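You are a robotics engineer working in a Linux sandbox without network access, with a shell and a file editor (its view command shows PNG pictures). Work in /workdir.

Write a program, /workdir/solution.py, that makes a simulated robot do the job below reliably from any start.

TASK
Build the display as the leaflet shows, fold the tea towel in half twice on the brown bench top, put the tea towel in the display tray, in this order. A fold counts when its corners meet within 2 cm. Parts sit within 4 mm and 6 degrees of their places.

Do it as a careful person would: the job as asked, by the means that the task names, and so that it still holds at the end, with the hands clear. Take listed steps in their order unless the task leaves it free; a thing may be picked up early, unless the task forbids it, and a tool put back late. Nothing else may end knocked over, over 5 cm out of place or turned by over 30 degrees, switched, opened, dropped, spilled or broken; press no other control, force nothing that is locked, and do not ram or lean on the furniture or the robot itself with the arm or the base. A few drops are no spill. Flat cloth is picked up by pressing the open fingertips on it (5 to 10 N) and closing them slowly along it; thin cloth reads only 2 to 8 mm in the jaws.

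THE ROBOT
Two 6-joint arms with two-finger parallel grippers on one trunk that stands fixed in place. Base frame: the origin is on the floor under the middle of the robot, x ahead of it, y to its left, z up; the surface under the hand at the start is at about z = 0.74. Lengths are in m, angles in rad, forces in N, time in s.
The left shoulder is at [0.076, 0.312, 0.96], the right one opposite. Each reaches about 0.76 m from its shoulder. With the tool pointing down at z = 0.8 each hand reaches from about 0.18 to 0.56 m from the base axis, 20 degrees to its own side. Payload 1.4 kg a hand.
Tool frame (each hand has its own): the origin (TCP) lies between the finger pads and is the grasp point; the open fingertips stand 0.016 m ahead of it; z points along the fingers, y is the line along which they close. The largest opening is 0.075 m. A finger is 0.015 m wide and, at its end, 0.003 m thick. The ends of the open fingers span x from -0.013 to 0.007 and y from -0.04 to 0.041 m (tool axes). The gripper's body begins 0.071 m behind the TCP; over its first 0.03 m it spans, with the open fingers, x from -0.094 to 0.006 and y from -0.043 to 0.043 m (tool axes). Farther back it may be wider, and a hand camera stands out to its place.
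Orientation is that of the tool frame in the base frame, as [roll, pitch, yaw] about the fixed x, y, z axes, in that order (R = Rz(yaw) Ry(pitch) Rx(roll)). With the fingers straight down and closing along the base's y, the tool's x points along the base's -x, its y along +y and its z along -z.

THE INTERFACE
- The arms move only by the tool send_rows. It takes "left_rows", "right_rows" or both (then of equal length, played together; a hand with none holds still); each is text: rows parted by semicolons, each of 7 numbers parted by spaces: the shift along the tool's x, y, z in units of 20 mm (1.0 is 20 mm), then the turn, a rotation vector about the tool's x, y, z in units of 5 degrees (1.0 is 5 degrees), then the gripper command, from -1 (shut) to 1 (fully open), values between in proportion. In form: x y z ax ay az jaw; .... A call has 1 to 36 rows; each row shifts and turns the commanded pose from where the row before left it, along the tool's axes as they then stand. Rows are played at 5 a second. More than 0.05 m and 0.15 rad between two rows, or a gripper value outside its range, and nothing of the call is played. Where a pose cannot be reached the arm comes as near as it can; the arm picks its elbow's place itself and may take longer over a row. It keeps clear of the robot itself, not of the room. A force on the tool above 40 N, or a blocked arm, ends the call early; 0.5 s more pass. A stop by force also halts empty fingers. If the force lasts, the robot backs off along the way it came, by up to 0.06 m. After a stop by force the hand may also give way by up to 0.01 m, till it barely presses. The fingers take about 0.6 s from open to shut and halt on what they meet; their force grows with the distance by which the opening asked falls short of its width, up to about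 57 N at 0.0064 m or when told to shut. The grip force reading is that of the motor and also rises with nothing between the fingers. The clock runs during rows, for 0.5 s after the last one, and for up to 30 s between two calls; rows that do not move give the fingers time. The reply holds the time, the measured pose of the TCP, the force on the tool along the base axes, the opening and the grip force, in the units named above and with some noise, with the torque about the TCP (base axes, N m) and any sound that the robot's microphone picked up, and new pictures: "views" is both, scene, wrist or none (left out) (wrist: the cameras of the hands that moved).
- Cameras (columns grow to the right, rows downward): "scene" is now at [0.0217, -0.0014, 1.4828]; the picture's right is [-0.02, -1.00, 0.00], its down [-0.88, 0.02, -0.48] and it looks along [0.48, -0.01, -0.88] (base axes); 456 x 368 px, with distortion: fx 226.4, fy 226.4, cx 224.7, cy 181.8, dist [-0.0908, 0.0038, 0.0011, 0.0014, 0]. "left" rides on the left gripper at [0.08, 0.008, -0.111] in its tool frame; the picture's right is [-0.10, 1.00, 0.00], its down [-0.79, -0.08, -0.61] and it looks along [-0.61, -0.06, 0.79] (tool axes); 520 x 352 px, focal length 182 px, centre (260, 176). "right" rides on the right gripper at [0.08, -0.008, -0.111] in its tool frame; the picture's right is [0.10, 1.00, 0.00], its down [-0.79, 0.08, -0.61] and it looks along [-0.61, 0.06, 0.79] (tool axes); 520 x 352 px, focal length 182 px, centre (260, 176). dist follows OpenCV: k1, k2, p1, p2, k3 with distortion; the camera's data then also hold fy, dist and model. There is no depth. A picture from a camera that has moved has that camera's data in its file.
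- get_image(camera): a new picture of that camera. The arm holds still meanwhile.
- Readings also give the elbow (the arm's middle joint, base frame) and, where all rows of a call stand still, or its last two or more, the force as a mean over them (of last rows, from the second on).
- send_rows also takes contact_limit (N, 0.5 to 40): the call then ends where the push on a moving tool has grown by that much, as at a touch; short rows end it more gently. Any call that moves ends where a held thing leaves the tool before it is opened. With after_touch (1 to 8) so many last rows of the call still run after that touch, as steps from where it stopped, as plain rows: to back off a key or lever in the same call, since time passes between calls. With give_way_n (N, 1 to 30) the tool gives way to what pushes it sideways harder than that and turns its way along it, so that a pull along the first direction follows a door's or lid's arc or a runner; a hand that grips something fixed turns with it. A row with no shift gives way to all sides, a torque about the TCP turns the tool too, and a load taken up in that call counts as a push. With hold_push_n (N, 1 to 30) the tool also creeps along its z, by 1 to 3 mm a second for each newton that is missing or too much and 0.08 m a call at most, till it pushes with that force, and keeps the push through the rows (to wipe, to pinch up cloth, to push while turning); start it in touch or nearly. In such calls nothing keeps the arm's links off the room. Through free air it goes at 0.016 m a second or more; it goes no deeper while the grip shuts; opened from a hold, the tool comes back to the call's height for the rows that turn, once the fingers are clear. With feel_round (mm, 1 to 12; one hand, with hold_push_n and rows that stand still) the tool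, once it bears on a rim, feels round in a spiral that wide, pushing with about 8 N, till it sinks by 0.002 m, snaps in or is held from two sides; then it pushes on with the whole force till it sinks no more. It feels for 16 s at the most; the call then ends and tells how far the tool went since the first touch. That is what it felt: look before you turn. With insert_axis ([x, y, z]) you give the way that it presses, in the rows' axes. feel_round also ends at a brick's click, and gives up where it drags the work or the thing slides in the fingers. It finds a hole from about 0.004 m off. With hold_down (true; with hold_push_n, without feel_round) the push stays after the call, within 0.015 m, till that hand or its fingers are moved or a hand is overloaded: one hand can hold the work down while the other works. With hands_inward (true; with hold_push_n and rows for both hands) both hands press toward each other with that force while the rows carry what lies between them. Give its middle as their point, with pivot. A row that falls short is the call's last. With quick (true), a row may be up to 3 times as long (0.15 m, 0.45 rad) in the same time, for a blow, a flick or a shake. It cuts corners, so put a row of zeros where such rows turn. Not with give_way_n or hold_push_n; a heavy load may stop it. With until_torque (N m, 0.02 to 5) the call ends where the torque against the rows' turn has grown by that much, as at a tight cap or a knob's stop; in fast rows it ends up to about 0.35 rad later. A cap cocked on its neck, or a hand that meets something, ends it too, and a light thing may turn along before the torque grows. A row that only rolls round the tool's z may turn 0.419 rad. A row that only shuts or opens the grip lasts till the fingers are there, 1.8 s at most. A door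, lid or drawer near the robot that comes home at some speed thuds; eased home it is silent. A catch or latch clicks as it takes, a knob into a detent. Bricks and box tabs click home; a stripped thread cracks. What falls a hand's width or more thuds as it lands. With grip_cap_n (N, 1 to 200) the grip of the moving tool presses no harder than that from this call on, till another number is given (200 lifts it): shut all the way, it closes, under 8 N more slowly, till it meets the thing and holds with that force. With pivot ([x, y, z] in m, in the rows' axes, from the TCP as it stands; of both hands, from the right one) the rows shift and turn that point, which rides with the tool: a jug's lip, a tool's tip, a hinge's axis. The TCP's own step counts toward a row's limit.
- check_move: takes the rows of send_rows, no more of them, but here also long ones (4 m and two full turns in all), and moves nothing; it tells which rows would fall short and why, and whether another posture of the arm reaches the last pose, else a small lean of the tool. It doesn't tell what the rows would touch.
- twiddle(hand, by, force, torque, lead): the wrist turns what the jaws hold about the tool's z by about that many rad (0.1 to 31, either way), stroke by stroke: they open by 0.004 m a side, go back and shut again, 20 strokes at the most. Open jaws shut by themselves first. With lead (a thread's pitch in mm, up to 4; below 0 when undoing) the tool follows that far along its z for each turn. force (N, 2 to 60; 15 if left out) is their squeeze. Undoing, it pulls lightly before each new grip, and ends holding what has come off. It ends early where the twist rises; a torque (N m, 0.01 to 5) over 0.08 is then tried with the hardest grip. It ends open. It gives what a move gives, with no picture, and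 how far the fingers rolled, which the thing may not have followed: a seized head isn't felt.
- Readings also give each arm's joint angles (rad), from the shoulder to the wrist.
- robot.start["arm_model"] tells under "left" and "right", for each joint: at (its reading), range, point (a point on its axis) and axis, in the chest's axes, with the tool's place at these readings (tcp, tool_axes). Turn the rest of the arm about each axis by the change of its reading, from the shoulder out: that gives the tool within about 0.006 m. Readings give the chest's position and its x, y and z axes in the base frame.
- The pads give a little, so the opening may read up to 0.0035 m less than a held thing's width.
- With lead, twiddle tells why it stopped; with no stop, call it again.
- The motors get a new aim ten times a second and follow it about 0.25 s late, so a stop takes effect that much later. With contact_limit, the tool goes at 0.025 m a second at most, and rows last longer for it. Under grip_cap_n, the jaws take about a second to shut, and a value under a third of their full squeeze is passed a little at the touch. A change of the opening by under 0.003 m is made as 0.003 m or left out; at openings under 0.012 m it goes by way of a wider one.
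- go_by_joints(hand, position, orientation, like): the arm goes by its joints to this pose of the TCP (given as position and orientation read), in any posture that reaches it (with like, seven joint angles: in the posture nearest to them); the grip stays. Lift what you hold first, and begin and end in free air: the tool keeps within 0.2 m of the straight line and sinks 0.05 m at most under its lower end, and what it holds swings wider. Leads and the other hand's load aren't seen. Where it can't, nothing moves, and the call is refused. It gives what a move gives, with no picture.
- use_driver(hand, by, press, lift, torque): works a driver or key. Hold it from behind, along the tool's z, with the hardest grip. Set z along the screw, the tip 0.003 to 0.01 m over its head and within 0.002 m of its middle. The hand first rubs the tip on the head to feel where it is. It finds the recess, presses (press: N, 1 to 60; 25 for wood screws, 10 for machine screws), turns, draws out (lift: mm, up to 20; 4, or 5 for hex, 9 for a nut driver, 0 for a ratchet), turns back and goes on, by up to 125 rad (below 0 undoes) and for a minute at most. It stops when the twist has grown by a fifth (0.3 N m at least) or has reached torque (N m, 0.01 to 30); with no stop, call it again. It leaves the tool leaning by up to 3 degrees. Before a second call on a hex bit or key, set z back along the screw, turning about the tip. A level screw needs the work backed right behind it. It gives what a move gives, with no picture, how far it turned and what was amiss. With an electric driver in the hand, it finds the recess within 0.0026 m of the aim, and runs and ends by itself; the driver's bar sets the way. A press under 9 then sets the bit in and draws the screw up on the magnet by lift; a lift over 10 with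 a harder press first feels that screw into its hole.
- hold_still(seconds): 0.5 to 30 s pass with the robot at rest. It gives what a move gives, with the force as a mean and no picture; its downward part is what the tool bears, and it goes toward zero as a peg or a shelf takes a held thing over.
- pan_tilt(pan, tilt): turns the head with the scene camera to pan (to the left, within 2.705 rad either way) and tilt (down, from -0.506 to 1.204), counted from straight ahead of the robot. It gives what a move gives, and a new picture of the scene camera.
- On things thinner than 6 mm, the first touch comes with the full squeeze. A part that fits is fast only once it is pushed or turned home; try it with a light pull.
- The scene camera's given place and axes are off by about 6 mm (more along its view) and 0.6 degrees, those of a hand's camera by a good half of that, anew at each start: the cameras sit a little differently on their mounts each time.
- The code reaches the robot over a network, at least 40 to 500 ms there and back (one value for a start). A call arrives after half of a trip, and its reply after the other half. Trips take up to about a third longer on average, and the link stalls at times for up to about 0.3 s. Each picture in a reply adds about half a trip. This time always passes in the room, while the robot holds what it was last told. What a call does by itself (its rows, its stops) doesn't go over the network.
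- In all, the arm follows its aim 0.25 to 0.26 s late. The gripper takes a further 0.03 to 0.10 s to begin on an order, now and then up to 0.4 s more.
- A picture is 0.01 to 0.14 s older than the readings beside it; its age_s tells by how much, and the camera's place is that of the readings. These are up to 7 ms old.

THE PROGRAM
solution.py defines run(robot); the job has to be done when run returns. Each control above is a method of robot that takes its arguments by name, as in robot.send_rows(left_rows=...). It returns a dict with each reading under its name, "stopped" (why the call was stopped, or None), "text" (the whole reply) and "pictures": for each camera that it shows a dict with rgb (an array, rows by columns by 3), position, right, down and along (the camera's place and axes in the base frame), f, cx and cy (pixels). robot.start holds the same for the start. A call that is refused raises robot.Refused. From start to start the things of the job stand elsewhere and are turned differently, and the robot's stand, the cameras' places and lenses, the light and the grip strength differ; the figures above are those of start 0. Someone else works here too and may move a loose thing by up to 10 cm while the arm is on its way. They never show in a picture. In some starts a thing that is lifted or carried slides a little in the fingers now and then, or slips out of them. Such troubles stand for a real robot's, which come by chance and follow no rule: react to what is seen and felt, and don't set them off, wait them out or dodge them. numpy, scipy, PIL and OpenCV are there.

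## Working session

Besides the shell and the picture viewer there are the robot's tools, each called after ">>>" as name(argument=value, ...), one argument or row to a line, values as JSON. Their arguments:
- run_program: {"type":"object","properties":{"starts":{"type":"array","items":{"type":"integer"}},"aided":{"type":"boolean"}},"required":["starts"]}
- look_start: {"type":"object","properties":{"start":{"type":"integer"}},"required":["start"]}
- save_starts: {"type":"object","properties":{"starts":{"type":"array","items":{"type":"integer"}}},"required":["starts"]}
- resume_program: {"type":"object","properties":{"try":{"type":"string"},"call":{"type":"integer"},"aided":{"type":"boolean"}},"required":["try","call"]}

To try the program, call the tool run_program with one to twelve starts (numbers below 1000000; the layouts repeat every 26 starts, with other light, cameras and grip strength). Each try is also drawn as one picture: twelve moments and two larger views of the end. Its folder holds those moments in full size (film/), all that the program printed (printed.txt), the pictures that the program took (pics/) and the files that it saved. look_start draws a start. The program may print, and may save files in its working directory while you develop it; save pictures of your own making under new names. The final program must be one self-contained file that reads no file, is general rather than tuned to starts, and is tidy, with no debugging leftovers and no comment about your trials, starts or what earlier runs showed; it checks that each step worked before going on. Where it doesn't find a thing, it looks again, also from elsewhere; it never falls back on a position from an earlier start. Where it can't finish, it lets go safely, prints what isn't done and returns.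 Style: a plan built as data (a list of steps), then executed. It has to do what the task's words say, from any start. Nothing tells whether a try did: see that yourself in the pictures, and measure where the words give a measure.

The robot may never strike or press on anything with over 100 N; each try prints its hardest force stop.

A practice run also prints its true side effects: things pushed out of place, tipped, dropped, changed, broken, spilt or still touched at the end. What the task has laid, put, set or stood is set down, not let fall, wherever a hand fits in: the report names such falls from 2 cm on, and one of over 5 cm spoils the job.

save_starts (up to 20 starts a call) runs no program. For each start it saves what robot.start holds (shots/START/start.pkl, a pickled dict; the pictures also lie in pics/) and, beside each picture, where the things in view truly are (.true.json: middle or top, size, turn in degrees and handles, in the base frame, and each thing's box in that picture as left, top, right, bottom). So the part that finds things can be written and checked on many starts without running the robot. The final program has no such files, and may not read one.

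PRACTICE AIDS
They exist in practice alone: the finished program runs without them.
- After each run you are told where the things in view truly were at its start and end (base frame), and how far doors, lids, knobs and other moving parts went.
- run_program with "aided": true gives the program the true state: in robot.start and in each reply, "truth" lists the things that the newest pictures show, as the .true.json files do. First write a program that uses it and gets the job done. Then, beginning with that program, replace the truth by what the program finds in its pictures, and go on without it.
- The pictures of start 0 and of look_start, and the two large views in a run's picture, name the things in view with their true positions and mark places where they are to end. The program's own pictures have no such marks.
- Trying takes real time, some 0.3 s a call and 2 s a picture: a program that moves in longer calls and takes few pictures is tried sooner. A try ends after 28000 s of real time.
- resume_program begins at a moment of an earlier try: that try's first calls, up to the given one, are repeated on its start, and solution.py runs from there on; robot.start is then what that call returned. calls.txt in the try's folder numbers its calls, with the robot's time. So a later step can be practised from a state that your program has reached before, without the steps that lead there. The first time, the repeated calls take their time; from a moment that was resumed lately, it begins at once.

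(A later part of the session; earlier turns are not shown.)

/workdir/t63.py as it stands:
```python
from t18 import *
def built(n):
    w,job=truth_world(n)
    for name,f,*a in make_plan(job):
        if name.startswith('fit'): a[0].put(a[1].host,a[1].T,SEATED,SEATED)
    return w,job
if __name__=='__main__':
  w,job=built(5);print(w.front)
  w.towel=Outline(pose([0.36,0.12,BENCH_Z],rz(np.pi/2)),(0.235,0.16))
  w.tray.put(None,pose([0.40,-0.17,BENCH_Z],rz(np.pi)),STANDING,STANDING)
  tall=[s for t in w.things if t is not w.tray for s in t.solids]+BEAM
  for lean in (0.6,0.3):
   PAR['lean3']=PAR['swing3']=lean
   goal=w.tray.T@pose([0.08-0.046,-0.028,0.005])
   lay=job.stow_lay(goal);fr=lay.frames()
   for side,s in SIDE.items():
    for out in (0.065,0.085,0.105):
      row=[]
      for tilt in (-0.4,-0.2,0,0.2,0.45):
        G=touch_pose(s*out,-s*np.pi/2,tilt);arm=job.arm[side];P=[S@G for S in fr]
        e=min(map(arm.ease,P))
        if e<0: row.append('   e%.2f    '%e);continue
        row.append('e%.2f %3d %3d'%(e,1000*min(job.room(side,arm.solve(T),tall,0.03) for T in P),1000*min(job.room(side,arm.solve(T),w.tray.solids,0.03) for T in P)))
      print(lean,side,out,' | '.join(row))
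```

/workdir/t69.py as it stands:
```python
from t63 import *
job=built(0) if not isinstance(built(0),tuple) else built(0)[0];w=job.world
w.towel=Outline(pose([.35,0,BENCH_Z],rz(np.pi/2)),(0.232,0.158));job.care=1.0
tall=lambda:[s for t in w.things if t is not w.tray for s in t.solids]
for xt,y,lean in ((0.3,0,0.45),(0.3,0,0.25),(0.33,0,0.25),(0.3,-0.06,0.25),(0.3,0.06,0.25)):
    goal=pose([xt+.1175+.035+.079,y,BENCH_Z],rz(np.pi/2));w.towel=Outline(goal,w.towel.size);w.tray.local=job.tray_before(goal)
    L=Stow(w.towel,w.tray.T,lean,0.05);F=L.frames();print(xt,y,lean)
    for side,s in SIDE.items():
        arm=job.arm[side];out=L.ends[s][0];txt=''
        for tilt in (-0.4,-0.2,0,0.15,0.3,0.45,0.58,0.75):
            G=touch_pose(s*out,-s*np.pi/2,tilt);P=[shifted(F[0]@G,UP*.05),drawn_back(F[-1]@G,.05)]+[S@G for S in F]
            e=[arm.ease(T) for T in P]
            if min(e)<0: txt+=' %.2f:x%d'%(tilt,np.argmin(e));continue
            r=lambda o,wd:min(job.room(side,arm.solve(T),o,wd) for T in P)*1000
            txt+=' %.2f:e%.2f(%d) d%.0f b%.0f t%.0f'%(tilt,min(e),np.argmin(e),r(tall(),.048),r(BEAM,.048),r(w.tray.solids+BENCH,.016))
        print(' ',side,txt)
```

```bash
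cd /workdir && sed -i '2s/.*/w,job=built(0)/' t69.py && python3 t69.py
```

```text
0.3 0 0.45
  left  -0.40:x0 -0.20:e0.22(0) d30 b-7 t5 0.00:e0.36(0) d30 b-9 t5 0.15:e0.44(0) d30 b-12 t5 0.30:e0.37(1) d30 b-14 t5 0.45:e0.21(1) d30 b-14 t5 0.58:e0.09(1) d30 b-14 t5 0.75:x1
  right  -0.40:x0 -0.20:e0.12(0) d20 b-7 t5 0.00:e0.31(0) d-3 b-9 t5 0.15:e0.40(0) d-13 b-12 t5 0.30:e0.44(1) d-12 b-14 t5 0.45:e0.27(1) d-9 b-14 t5 0.58:e0.14(1) d-9 b-14 t5 0.75:e0.00(1) d-25 b-14 t5
0.3 0 0.25
  left  -0.40:x0 -0.20:e0.22(0) d30 b14 t5 0.00:e0.36(0) d30 b17 t5 0.15:e0.44(0) d30 b12 t5 0.30:e0.50(1) d30 b11 t5 0.45:e0.36(1) d30 b10 t5 0.58:e0.25(1) d30 b10 t5 0.75:e0.14(1) d30 b10 t5
  right  -0.40:x0 -0.20:e0.12(0) d20 b15 t5 0.00:e0.31(0) d-5 b17 t5 0.15:e0.40(0) d-11 b12 t5 0.30:e0.48(0) d-10 b11 t5 0.45:e0.41(1) d-9 b10 t5 0.58:e0.30(1) d-9 b10 t5 0.75:e0.17(1) d-22 b10 t5
0.33 0 0.25
  left  -0.40:x0 -0.20:x0 0.00:e0.23(0) d30 b30 t5 0.15:e0.33(0) d30 b30 t5 0.30:e0.41(0) d30 b30 t5 0.45:e0.44(1) d30 b30 t5 0.58:e0.34(1) d30 b30 t5 0.75:e0.24(1) d30 b30 t5
  right  -0.40:x0 -0.20:x0 0.00:e0.15(0) d-5 b30 t5 0.15:e0.28(0) d-11 b30 t5 0.30:e0.37(0) d-10 b30 t5 0.45:e0.44(0) d-9 b30 t5 0.58:e0.38(1) d-9 b30 t5 0.75:e0.27(1) d-22 b30 t5
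0.3 -0.06 0.25
  left  -0.40:x0 -0.20:x0 0.00:e0.16(0) d30 b17 t5 0.15:e0.30(0) d30 b12 t5 0.30:e0.40(0) d30 b11 t5 0.45:e0.48(0) d30 b10 t5 0.58:e0.41(1) d30 b10 t5 0.75:e0.25(1) d30 b10 t5
  right  -0.40:e0.15(0) d30 b17 t5 -0.20:e0.35(0) d20 b17 t5 0.00:e0.45(0) d-5 b17 t5 0.15:e0.51(0) d-11 b12 t5 0.30:e0.39(13) d-10 b11 t5 0.45:e0.27(1) d-9 b10 t5 0.58:e0.18(1) d-9 b10 t5 0.75:e0.11(1) d-22 b10 t5
0.3 0.06 0.25
  left  -0.40:e0.24(0) d16 b14 t5 -0.20:e0.39(0) d30 b15 t5 0.00:e0.48(0) d30 b17 t5 0.15:e0.44(13) d30 b12 t5 0.30:e0.33(13) d30 b11 t5 0.45:e0.23(13) d30 b10 t5 0.58:e0.16(13) d30 b10 t5 0.75:e0.10(13) d30 b10 t5
  right  -0.40:x0 -0.20:x0 0.00:e0.00(0) d-5 b17 t5 0.15:e0.24(0) d-11 b12 t5 0.30:e0.36(0) d-10 b11 t5 0.45:e0.45(0) d-9 b10 t5 0.58:e0.47(1) d-9 b10 t5 0.75:e0.31(1) d-22 b10 t5
```

```bash
cd /workdir && wc -l src/*.py && cat src/o_towel.py
```

```text
   137 src/a_kin.py
   109 src/c_solid.py
   110 src/d_view.py
   125 src/e_belief.py
    89 src/f_shapes.py
   113 src/g_match.py
   220 src/h_rig.py
   299 src/i_world.py
   146 src/j_moves.py
   111 src/k_survey.py
    57 src/l_grasps.py
   136 src/m_hands.py
   281 src/n_display.py
   352 src/o_towel.py
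    35 src/z_main.py
  2320 total


TIPS = np.array([0, 0, 0.017])
PAR = dict(opening=0.052, force=8.0, lean=0.6, sweep=0.125, inset=0.014, off=0.01, drag=5.0, pull=0.002, carry=0.048, loose=0.005, spine=0.02,
           force2=8.0, opening2=0.052, pace=0.006, clear=0.04, swing=0.6, spot=(0.11, 0.11), spot2=(0.11, 0.06), pull2=0.002, tilt=0.45,
           stack=0.001, roll=0.2, force3=10.0, stroke=0.03, light=3.0, release=0.035, inset3=0.03, pull3=0.002,
           skew=-0.01, skew2=0.038, shift=0.0015, shift2=0.0, hand=1, gain=0.8, lift=0.048, gap=0.035)
TILTS = (0, -0.2, 0.15, -0.4, 0.3, 0.45, 0.58, 0.68, 0.75)


def touch_pose(along, heading, tilt):
    """A tool pose with the fingertips on the y axis of a frame on the bench."""
    return pose([0, along, 0.001 + 0.005 * abs(np.sin(tilt))], tool_axes(heading, tilt)) @ pose(-TIPS)


def footprint(T, size, height=0.01):
    return [(box(*size, 0, height), T)]


class Lay:
    """Lifting the towel along a line and laying it down behind that. The line's frame has its y along it and its x
    toward the robot; `head` is how much cloth lies on that side of the shut jaws once it is laid, `tail` how much
    on the other. For each end of the line, `insets` tells how far inside the towel the fingertips stand, and
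    `tilts` how they are best tilted."""

    def __init__(self, towel, turn, goal):
        self.turn, self.goal = turn, goal
        self.across, self.width = np.abs(turn[:2, :2] @ towel.size)
        self.crease = towel.T @ pose(R=turn)

    @property
    def ends(self):
        return {end: (self.width / 2 - inset - 0.004, self.tilts[end]) for end, inset in self.insets.items()}

    @property
    def result(self):
        return Outline(self.goal @ pose([self.head - self.depth / 2, 0, 0], rz(-np.pi / 2)), (self.width, self.depth))

    def jaws_at(self, width):
        return self.crease

    def legs(self):
        swing, start = ry(self.swing), self.jaws_at(0.0)
        stops = [(start, 0.008), (shifted(start, UP * 0.03), 0.014), (self.crease @ pose(UP * self.lift, swing), 0.02),
                 *((self.goal @ pose([x, 0, z], swing), 0.012) for x, z in self.landing),
                 (self.goal @ pose([0, 0, 0.004 + 0.02 * self.lean], ry(self.lean)), 0)]
        return [line(A, B, stride, 0.08) for (A, stride), (B, _) in zip(stops, stops[1:])]

    def frames(self):
        return [self.jaws_at(self.opening)] + [S for leg in self.legs() for S in leg[::-3][::-1]]


class Fold(Lay):
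    """Lifting the towel along its middle. Once it is doubled, its lower ply is caught by the margin that shows at
    the loose side."""

    def __init__(self, towel, goal, lean, sweep, doubled):
        super().__init__(towel, min((rz(0), rz(np.pi)), key=lambda turn: (towel.T[:3, :3] @ turn)[0, 0]), goal)
        self.loose = PAR["hand"] * doubled
        self.insets = {end: {0: PAR["inset"], 1: PAR["loose"], -1: PAR["spine"]}[end * self.loose] for end in (1, -1)}
        self.tilts = {end: PAR["tilt"] * (end == self.loose) for end in (1, -1)}
        self.opening, self.force, self.pull = [PAR[key + "2" * doubled] for key in ("opening", "force", "pull")]
        self.depth, self.head, self.tail = self.across / 2, 0.0, (self.across - self.opening) / 2
        self.lean, self.swing, self.sweep, self.lift, self.release = lean, PAR["swing"], sweep, self.tail + PAR["clear"], 0.024
        self.gain, self.skew, self.shift = 0.0, PAR["skew" + "2" * doubled], PAR["shift" + "2" * doubled]
        self.landing = [(-self.tail - sweep, self.lift), (-self.tail - sweep, self.tail + 0.018),
                        (0.025 - self.tail, self.tail - 0.015), (-0.03, 0.05)]

    @property
    def ground(self):
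        """The part of the bench that the cloth passes over as it is laid."""
        return footprint(self.goal @ pose([-(self.depth + self.sweep - 0.02) / 2, 0, 0]), (self.depth + self.sweep, self.width), 0.15)

    def mark(self, world, view, y):
        """How far along x the towel's middle line, along which a stripe has its edge, lies from the crease at y."""
        seen = world.stripe(view, self.crease @ pose([0, y, 0]))
        stripe = world.stripes[0] * self.turn[0, 0] * STRIPE / 2
        return None if seen is None else (seen - stripe + CHECK / 2) % CHECK - CHECK / 2 - self.skew * y - self.shift


class Stow(Lay):
    """Lifting the folded towel's last crease just over the tray's far wall, and drawing the towel in after it."""

    def __init__(self, towel, tray, lean, inset):
        self.opening, self.force, self.pull, self.loose = PAR["carry"], PAR["force3"], PAR["pull3"], 0
        self.depth, self.head = towel.size[1], self.opening - PAR["off"]
        x = 0.004 + self.depth / 2 - self.head
        super().__init__(towel, rz(np.pi / 2), tray @ pose([x, -0.018, 0.005]))
        self.crease = self.crease @ pose([self.depth / 2 - self.head, 0, 0])
        self.insets, self.tilts = {-1: PAR["inset3"], 1: inset}, {-1: 0.0, 1: 0.0}
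        self.lean, self.swing, self.lift, self.release, self.gain = lean, lean, PAR["lift"], PAR["release"], PAR["gain"]
        self.landing = [(-0.12 - x, self.lift - 0.005), (-0.08 - x, self.lift - 0.005), (-0.02, 0.022)]

    def jaws_at(self, width):
        """One finger holds the plies down while the other one pushes the crease up against it."""
        roll = np.arcsin(PAR["stack"] / max(width, PAR["stack"] / np.sin(PAR["roll"])))
        return self.crease @ pose(R=ry(roll)) @ pose([width / 2, 0, 0])

    def mark(self, world, view, y):
        """How far along x the towel's side lies from where it was thought to be at y."""
        edge = world.cloth_edge(view, self.crease @ pose([0, y, 0.002], rz(-np.pi / 2)), 0.03, self.head)
        return None if len(edge) < 5 else np.median(apply(inv(self.crease), edge)[:, 0]) - self.head


class Folder(Builder):
    """Folds the towel by lifting it along its middle and laying it down to one side."""

    folds = 0

    def view_towel(self):
        for side in SIDE:
            self.park(side)
        view = self.world.picture("scene")
        if not self.world.find_towel(view):
            raise Trouble("the towel is not to be seen")
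        if not self.folds:
            self.world.read_stripes(view)

    def touches(self, frames, ends, headings, width):
        """How both hands best follow these frames: their poses there. `ends` gives, for each end of y, how far out
        the fingertips go and the best tilt."""
        way, choices = np.sign(frames[0][1, 1] + frames[-1][1, 1]), []
        tall = [s for thing in self.world.things if thing is not self.world.tray for s in thing.solids] + BEAM
        for side, s in SIDE.items():
            arm, rated, (out, best) = self.arm[side], [], ends[-s * way]
            for G, tilt in [(touch_pose(-s * way * out, s * way * heading, tilt), tilt) for heading in headings for tilt in TILTS
                            if not best or abs(tilt - best) < 0.16]:
                poses = [shifted(frames[0] @ G, UP * 0.05), drawn_back(frames[-1] @ G, 0.05)] + [S @ G for S in frames]
                if all(arm.ease(T) > 0.08 * self.care for T in poses):
                    rated.append((min(0.3, *map(arm.ease, poses)) - (0.4 + 2 * best) * abs(tilt - best), G, poses))
            choices.append(rated)

        @cache
        def clear(k, j):
            side, poses = list(SIDE)[k], choices[k][j][2]
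            return all(self.fits(side, T, tall, 0.02, 0, width=width)
                       and self.fits(side, T, self.world.tray.solids + BENCH, 0.004, 0, width=width / 3) for T in poses)

        for (i, left), (j, right) in sorted(product(*map(enumerate, choices)), key=lambda pair: -pair[0][1][0] - pair[1][1][0]):
            arms = ([arm.solids(arm.solve(T), width) for arm, T in zip(self.arm.values(), pair)] for pair in zip(left[2], right[2]))
            if all(clearance(*pair) > 0.012 + 0.012 * self.care for pair in arms) and clear(0, i) and clear(1, j):
                return {"left": left[1], "right": right[1]}
        return None

    def best_of(self, options, what):
        """The first of the options, in order of cost, for which a way is found."""
        options = sorted(options, key=lambda option: option[0])
        for self.care in (1.0, 0.4):
            for _, plan, *arguments in options:
                found = plan(*arguments)
                if found:
                    return (*arguments, found)
        raise Trouble(f"no way to {what}")

    def others(self, *left_out):
        return [s for thing in self.world.things if thing not in left_out for s in thing.solids]

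    def plan_lay(self, lay):
        if lay.head or clearance(lay.ground, self.others()) > 0.02 * self.care:
            return self.touches(lay.frames(), lay.ends, [np.pi / 2], lay.opening)

    def hover(self, frame, touches, width):
        self.rig.set_jaws({side: width for side in touches})
        for side, G in touches.items():
            self.go(side, shifted(frame @ G, UP * 0.05))

    def edge_miss(self, view, lay, G, height=0.002):
        """How far along the crease the fingertips at G have to go to stand rightly inside the towel's edge."""
        end = np.sign(G[1, 3])
        frame, out = lay.crease @ pose([-lay.head, 0, height], rz(np.pi * (end < 0))), end * apply(G, FINGERTIP * (1, 0, 1))[1]
        x, y, _ = apply(inv(frame), self.world.cloth_edge(view, frame, 0.055, out + lay.insets[end])).T
        if len(x) < 10:
            return 0.0
        return end * (np.polyval(np.polyfit(x, y, 2), np.array([-0.5, 0.5]) * (lay.opening - lay.head)).min() - lay.insets[end] - out)

    def aim_pinch(self, lay, touches):
        """Moves the crease onto what the hands' cameras show of the towel, and the hands to its ends."""
        views = {side: self.world.picture(side) for side in SIDE}
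        ys = [apply(G, TIPS)[1] * 0.85 for G in touches.values()]
        marks = [lay.mark(self.world, views[side], y) for side, y in zip(touches, ys)]
        self.note(marks)
        if None not in marks:
            slope, shift = np.polyfit(ys, marks, 1)
            lay.crease = lay.crease @ pose([shift, 0, 0], rz(-slope))
        for side, G in touches.items():
            touches[side] = shifted(G, Y_AXIS * self.edge_miss(views[side], lay, G))

    def find_margin(self, lay, touches):
        """Presses the fingertips on the towel, and sets those at its loose side anew till they stand on the margin."""
        frame, side = lay.jaws_at(lay.opening), "left" if lay.loose < 0 else "right"
        for _ in range(3):
            self.bear_down({side: [frame @ G] * 3 for side, G in touches.items()}, lay.force)
            G = inv(frame) @ self.arm[side].tool
            miss = self.edge_miss(self.world.picture(side), lay, G, apply(G, FINGERTIP * (1, 0, 1))[2] - 0.001)
            self.note(miss)
            if abs(miss) < 0.0025:
                return
            self.rig.follow({side: [shifted(frame @ touches[side], UP * z) for z in (0.004, 0.012)]}, free=False)
            touches[side] = shifted(touches[side], Y_AXIS * miss)
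            self.come_down({side: frame @ touches[side]})

    def come_down(self, poses):
        above = {side: shifted(T, UP * 0.015) for side, T in poses.items()}
        self.rig.follow({side: line(self.arm[side].tool, T, 0.012) for side, T in above.items()})
        self.rig.settle(above, 0.001, 3)
        self.rig.follow({side: [shifted(T, UP * z) for z in (0.01, 0.006, 0.003)] for side, T in poses.items()}, free=False)

    def bear_down(self, paths, force, ramp=True, **options):
        return self.rig.track({side: [self.arm[side].pressing(T, apply(T, TIPS), -UP * force * min(1, (k + 1) / 3 if ramp else 1))
                                      for k, T in enumerate(poses)] for side, poses in paths.items()}, free=False, **options)

    def lift_off(self, sides=SIDE, **options):
        self.rig.follow({side: line(self.arm[side].tool, drawn_back(self.arm[side].tool, 0.06), 0.01) for side in sides},
                        free=False, **options)

    def pinch(self, lay, touches):
        """Presses the open fingertips on the towel and shuts them step by step, keeping the hands on their way."""
        self.bear_down({side: [lay.jaws_at(lay.opening) @ G] * 4 for side, G in touches.items()}, lay.force)

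        def drift():
            return np.array([apply(inv(lay.jaws_at(arm.width)) @ arm.tool, TIPS)[0] for arm in self.arm.values()])

        start, leads = drift(), np.zeros(2)
        for width in [*np.arange(lay.opening - PAR["pace"], 0.012, -PAR["pace"]), 0.0, 0.0]:
            paths = {side: [lay.jaws_at(width) @ shifted(touches[side], X_AXIS * lead)] * 2 for side, lead in zip(SIDE, leads)}
            any(self.bear_down(paths, lay.force, False, jaws=dict.fromkeys(SIDE, [jaw_for(width)])) for _ in range(3))
            leads = np.clip(leads - lay.gain * (drift() - start + 0.001), -0.02, 0.01)
        self.note("shut")
        if min(arm.width for arm in self.arm.values()) < 0.001:
            self.rig.set_jaws({side: lay.opening for side in touches}, 6)
            self.lift_off(touches)
            raise Trouble("the fingers have not caught the towel")

    def lay(self, lay, touches):
        self.hover(lay.jaws_at(lay.opening), touches, lay.opening)
        self.lay_now = lay
        self.aim_pinch(lay, touches)
        self.come_down({side: lay.jaws_at(lay.opening) @ G for side, G in touches.items()})
        if lay.loose:
            self.find_margin(lay, touches)
        self.note("down")
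        self.pinch(lay, touches)
        grips = {side: shifted(G, Y_AXIS * lay.pull * np.sign(G[1, 3])) for side, G in touches.items()}
        for k, leg in enumerate(lay.legs()):
            self.rig.follow({side: [S @ G for S in leg] for side, G in grips.items()}, free=False)
            self.note(k)
        self.rig.set_jaws({side: lay.release for side in touches}, 4)
        self.note("open")
        self.lift_off(touches, jaws={side: np.linspace(self.arm[side].jaw, 1, 8) for side in touches})
        self.world.towel, self.folds = lay.result, self.folds + 1
        self.world.stripes = self.world.stripes @ lay.turn[:2, :2] @ rz(-np.pi / 2)[:2, :2]

    def note(self, tag):
        pass

    def fold(self, y):
        """Doubles the towel across the side that points more nearly away from the robot, and lays it about y."""
        self.view_towel()
        towel, near = self.world.towel, max(0.27, self.world.front + 0.03)
        options = [(dx + 2 * abs(dy) + 0.1 * abs(yaw) - lean - 6 * sweep, self.plan_lay,
                    Fold(towel, pose([near + dx, y + dy, BENCH_Z], rz(np.pi + yaw)), lean, sweep, self.folds))
                   for dx, dy, yaw, lean, sweep in product((0, 0.03, 0.06), (0, -0.04, 0.04, -0.08, 0.08), (0, -0.25, 0.25), (PAR["lean"], 0.3),
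                                                           PAR["sweep"] - np.arange(3) * 0.03)]
        self.lay(*self.best_of(options, "fold the towel"))

    def plan_turn(self, goal, spot):
        towel, across = self.world.towel, pose(R=rz(heading_of(spot) - np.pi / 2))
        outlines = [thing.corners for thing in self.world.things if thing.known and not thing.parent]
        path = slide_path(towel.T, goal, Outline(pose(), towel.size).corners, outlines, 0.015 * self.care)
        if all(T[0, 3] - abs(T[0, :2] @ spot) > self.world.front + 0.02 for T in path):
            touches = self.touches([T @ across for T in path[:1] + path[::-4][::-1]], dict.fromkeys((1, -1), (np.hypot(*spot), 0.0)),
                                   np.radians(np.arange(0, 360, 45)), 0.0)
            return touches and (path, {side: across @ G for side, G in touches.items()})

    def turn_towel(self):
        """Slides the towel round under the fingertips, so that both hands can reach the ends of its next crease.
        The end of the flat towel that bulges more goes to the near side, from where it comes to lie underneath;
        the loose side of the doubled towel goes to the left."""
        self.view_towel()
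        towel, front = self.world.towel, self.world.front
        options, (a, b) = [], PAR[("spot", "spot2")[self.folds]]
        way = 180 * (PAR["hand"] < 0 if self.folds else towel.bulge(0) > towel.bulge(2))
        for yaw, x, y in product((-18, 0, 18), max(0.33, front + towel.size[0] / 2 - 0.08) + np.arange(6) * 0.025,
                                 np.arange(-2, 3) * 0.04):
            goal = pose([x, y, BENCH_Z], rz(np.radians(way + yaw)))
            overhang = max(0, front - Outline(goal, towel.size).corners[:, 0].min())
            half = blend(towel.T, goal, 0.5)
            spot = max(((a, b), (-a, b)), key=lambda spot: abs(half[1, :2] @ spot))
            options.append((2 * overhang + gap(towel.T, goal) @ np.array([0.5, 0.05]) + 0.001 * abs(yaw) + 2 * abs(y) + 4 * max(0, x - 0.43),
                            self.plan_turn, goal, spot))
        self.slide_towel(*self.best_of(options, "turn the towel")[-1])

    def slide_towel(self, path, touches):
        self.stroke({side: [T @ G for T in path] for side, G in touches.items()}, PAR["drag"])
        self.world.towel = Outline(path[-1], self.world.towel.size)

    def stroke(self, paths, force):
        """Draws the fingertips along the cloth."""
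        self.hover(pose(), {side: poses[0] for side, poses in paths.items()}, 0.0)
        self.come_down({side: poses[0] for side, poses in paths.items()})
        self.bear_down({side: poses[:1] * 2 + poses + poses[-1:] for side, poses in paths.items()}, force)
        self.lift_off()

    def smooth_towel(self):
        """Strokes the towel outward across the diagonal along which turning it may have raised a ridge."""
        self.view_towel()
        towel = self.world.towel
        options = [(-a, self.plan_turn, towel.T, (a, 0.09)) for a in (0.12, 0.09, 0.06)]
        touches = self.best_of(options, "smooth the towel")[-1][1]
        self.stroke({side: [towel.T @ shifted(G, unit(apply(G, TIPS) * (1, 1, 0)) * out) for out in np.linspace(0, PAR["stroke"], 7)]
                     for side, G in touches.items()}, PAR["light"])

    def stows(self, T):
        """Ways to draw the towel into the tray at T."""
        return [(inset + 0.1 * abs(lean - 0.45), self.plan_lay, Stow(self.world.towel, T, lean, inset))
                for inset, lean in product((0.035, 0.05), (0.45, 0.25))]

    def tray_before(self, towel):
        """The tray's pose with its far wall along the folded towel's crease, and the display at the right."""
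        return towel @ pose(R=rz(np.pi / 2)) @ pose([self.world.towel.size[1] / 2 + PAR["gap"] + 0.1175, 0.018, 0])

    def plan_tray(self, goal):
        """Whether the folded towel could be stowed from this place."""
        world = self.world
        before = world.tray.local, world.towel
        world.tray.local, world.towel = self.tray_before(goal), Outline(goal, world.towel.size)
        standing = [s for thing in (world.leaflet, world.block) for s in thing.solids]
        found = (clearance(world.tray.solids + footprint(goal, world.towel.size), standing) > 0.015
                 and any(plan(lay) for _, plan, lay in self.stows(world.tray.T)[::2]))
        world.tray.local, world.towel = before
        return found and self.plan_turn(goal, (0.075, 0.01))

    def push_towel_back(self):
        """Slides the folded towel away from the robot, to make room for the tray in front of it."""
        self.view_towel()
        towel = self.world.towel
        near = max(0.3, self.world.front + 0.06) + 0.1175 + PAR["gap"] + towel.size[1] / 2
        options = [(dx + abs(y) / 4, self.plan_tray, pose([near + dx, y, BENCH_Z], rz(np.pi / 2)))
                   for dx, y in product((0, 0.02, 0.04), (0, -0.04, 0.04, -0.08, 0.08))]
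        self.slide_towel(*self.best_of(options, "make room for the tray")[-1])

    def fetch_tray(self):
        self.view_towel()
        self.move_tray(self.tray_before(self.world.towel.T))

    def stow_towel(self):
        self.view_towel()
        self.locate(self.world.tray)
        self.lay(*self.best_of(self.stows(self.world.tray.T), "lay the towel in the tray"))

    def waiting_place(self):
        return pose([max(0.36, self.world.front + 0.18), self.world.towel.corners[:, 1].min() - 0.27, BENCH_Z], rz(-np.pi / 2))
```

```bash
cd /workdir && cat src/z_main.py && cat t69.py && cat exp/cloth1.py && cat dt.sh t30.py
```

```text
def make_plan(job):
    world = job.world
    tray, sign = world.tray, world.sign
    holes = [Socket(tray, (x, RAIL_Y, RAIL_Z), POST_DEPTH) for x in (HOLE_X, -HOLE_X)]
    return [
        ("calibrate the hand cameras", job.calibrate_cameras),
        ("find the things", job.survey),
        ("calibrate the left arm", job.calibrate_arm, "left"),
        ("calibrate the right arm", job.calibrate_arm, "right"),
        ("set the tray up for building", lambda: job.move_tray(job.building_place())),
        ("fit the label", job.fit, world.label, Socket(tray, (0, RAIL_Y, RAIL_Z), LABEL_DEPTH)),
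        ("fit the first post", job.fit, world.posts[0], holes[0]),
        ("fit the second post", job.fit, world.posts[1], holes[1]),
        ("fit the sign", job.fit, sign, Socket(tray, (0, RAIL_Y, RAIL_Z - POST_DEPTH + 0.11), SIGN_DEPTH)),
        ("fit the hoop", job.fit, world.hoop, Socket(sign, (0, 0, 0.05), HOOP_DEPTH)),
        ("slide the tray aside", lambda: job.move_tray(job.waiting_place())),
        ("turn the towel", lambda: (job.turn_towel(), job.smooth_towel())),
        ("fold the towel once", job.fold, 0.0),
        ("turn the doubled towel", job.turn_towel),
        ("fold the towel again", job.fold, 0.0),
        ("push the folded towel back", job.push_towel_back),
        ("fetch the tray", job.fetch_tray),
        ("lay the towel in the tray", job.stow_towel),
    ]


Job = Folder


def carry_out(job, entry):
    name, action, *arguments = entry
    action(*arguments)
    return True
from t63 import *
w,job=built(0)
w.towel=Outline(pose([.35,0,BENCH_Z],rz(np.pi/2)),(0.232,0.158));job.care=1.0
tall=lambda:[s for t in w.things if t is not w.tray for s in t.solids]
for xt,y,lean in ((0.3,0,0.45),(0.3,0,0.25),(0.33,0,0.25),(0.3,-0.06,0.25),(0.3,0.06,0.25)):
    goal=pose([xt+.1175+.035+.079,y,BENCH_Z],rz(np.pi/2));w.towel=Outline(goal,w.towel.size);w.tray.local=job.tray_before(goal)
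    L=Stow(w.towel,w.tray.T,lean,0.05);F=L.frames();print(xt,y,lean)
    for side,s in SIDE.items():
        arm=job.arm[side];out=L.ends[s][0];txt=''
        for tilt in (-0.4,-0.2,0,0.15,0.3,0.45,0.58,0.75):
            G=touch_pose(s*out,-s*np.pi/2,tilt);P=[shifted(F[0]@G,UP*.05),drawn_back(F[-1]@G,.05)]+[S@G for S in F]
            e=[arm.ease(T) for T in P]
            if min(e)<0: txt+=' %.2f:x%d'%(tilt,np.argmin(e));continue
            r=lambda o,wd:min(job.room(side,arm.solve(T),o,wd) for T in P)*1000
            txt+=' %.2f:e%.2f(%d) d%.0f b%.0f t%.0f'%(tilt,min(e),np.argmin(e),r(tall(),.048),r(BEAM,.048),r(w.tray.solids+BENCH,.016))
        print(' ',side,txt)
def towel_truth():
    t=[t for t in DEV['spy'].truth if t['name']=='tea towel']
    return (np.array(t[0]['own_corners']),t[0]) if t else (None,None)
def report(job,tag):
    for s in SIDE: job.park(s)
    v=job.world.picture('scene')
    C,t=towel_truth();o=job.world.towel
    d=lambda a,b:'%d,%d'%tuple((C[a]-C[b])[:2]*1000)
    worst=max(np.linalg.norm(C[a]-C[b]) for a,b in (((0,3),(1,2)) if tag in ('F1','R') else product(range(4),range(4))))
    k=np.argsort(C[:,2]) if tag=='F2' else 0
    print(' ',DEV['spy'].n,tag,'W%d'%(worst*1000),d(0,3),d(1,2),*([d(0,1),d(3,2)] if tag!='F1' else []),'t%d'%(t['top_z']*1000-740),t['lies_open'],*([''.join(map(str,k))] if tag=='F2' else []))
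    if tag=='S':
        y=[t for t in DEV['spy'].truth if t['name']=='display tray' and 'top' in t][0]
        P=(np.array(t['corners'])-y['top'])@rz(np.radians(y['yaw']));print('  in tray',(1000*(np.array([.1115,.144])-np.abs(P[:,:2]).max(0))).round())
    return worst
def note(job,tag):
    if isinstance(tag,list): return print(' a',*['-' if m is None else '%.0f'%(m*1000) for m in tag],end='')
    if isinstance(tag,float): return print(' m%.0f'%(tag*1000),end='')
    if tag in (2,): print(' w',*['%.1f'%(a.width*1000) for a in job.arm.values()],end='')
    if job.folds in PAR.get('watch',()) and tag in PAR.get('tags',('down','shut',2,4,6,'open')):
        for h in SIDE:
            job.world.picture(h);DEV['extra']=None;DEV['notes'].append((job.folds,tag,job.lay_now.crease,job.lay_now.goal))
Job.note=note
def experiment(job):
    n=int(re.findall(r'start(\d+)',os.getcwd())[0]);V=CONFIG.get('par',[{}]);V=V[(int(re.findall(r'runs/(\d+)',os.getcwd())[0]) if CONFIG.get('resume') else n//26)%len(V)];PAR.update(V);print(V)
    try: towel_steps(job)
    finally: look_away(job)
def look_away(job):
    job.rig.robot.pan_tilt(pan=2.6,tilt=-0.5)
def towel_steps(job):
    plan=make_plan(job)
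    for k,(name,f,*a) in enumerate(plan):
        if 4<=k<=9 or k<DEV['step'] or k>PAR.get('last',99): continue
        DEV['step']=k;dev_save()
        for more in range(3):
            try: f(*a);break
            except Trouble as e:
                print(' ',k,e)
                if 'caught' not in str(e): return
        else: return
        tag={12:'F1',14:'F2',15:'P',17:'S'}.get(k)
        if tag and report(job,tag)>0.06: return
    DEV['step']=len(plan);dev_save()
(OMP_NUM_THREADS=1 python3 t30.py 0 1 2 3 4 5 6 7 8 9 10 11 12 > /tmp/a.txt & OMP_NUM_THREADS=1 python3 t30.py 13 14 15 16 17 18 19 20 21 22 23 24 25 > /tmp/b.txt; wait); cat /tmp/a.txt /tmp/b.txt
from dry import *
import dry as D,os
World.find_towel=lambda w,v:True
Outline.bulge=lambda s,k:-k;World.stripe=lambda *a:None;Job.edge_miss=lambda *a:0.0;Stow.mark=lambda *a:0.0
desc=lambda p:' '.join('%s%.0f'%(h[0],np.degrees(np.arcsin(np.clip(G[2,0],-1,1)))*-1) for h,G in p.items())
def lay(job,L,p):
    job.folds=job.folds
    g=L.goal;D.F.notes.append('%s %.0f '%(g[:2,3].round(2),np.degrees(heading_of(-g[:3,0])))+desc(p)+' L%.1f s%.0f'%(L.lean,1000*getattr(L,'sweep',0))+('' if job.care==1 else '!'))
    D.F.grip.update(left=0,right=0)
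wrapm(Job,'lay',lambda j,*a:D.F.grip.update(left=.002,right=.002),lay)
b=Job.best_of
def best(job,o,what):
    r=b(job,o,what);D.F.last=r
    if 'beside' in what: D.F.notes.append('%s %.0f'%(r[0][:2,3].round(2),np.degrees(heading_of(-r[0][:3,0])))+('' if job.care==1 else '!'))
    if 'turn' in what or 'room' in what:
        path,G=r[-1];oh=[100*(job.world.front-Outline(T,job.world.towel.size).corners[:,0].min()) for T in path]
        D.F.notes.append(' '.join('%s%.0f'%(h[0],np.degrees(np.arccos(-G[2,2]))) for h,G in G.items())+'%s %.0f oh%.0f/%.0f j%.0f'%(path[-1][:2,3].round(2),np.degrees(heading_of(path[-1][:3,0])),max(oh),oh[-1],1000*max(gap(a,b)[0] for a,b in zip(path,path[1:])))+('' if job.care==1 else '!'))
    return r
Job.best_of=best
def plan(job):
    job.world.stripes=np.ones(2);w=job.world;w.tray.put(None,job.building_place(),STANDING,STANDING)
    for name,f,*a in make_plan(job):
        if name.startswith('fit'): a[0].put(a[1].host,a[1].T,SEATED,SEATED)
    return make_plan(job)[10:int(os.environ.get("LAST",99))+1]
D.make_plan=plan
if __name__=='__main__':
  for n in map(int,sys.argv[1:]): dry(n,0,0)
```

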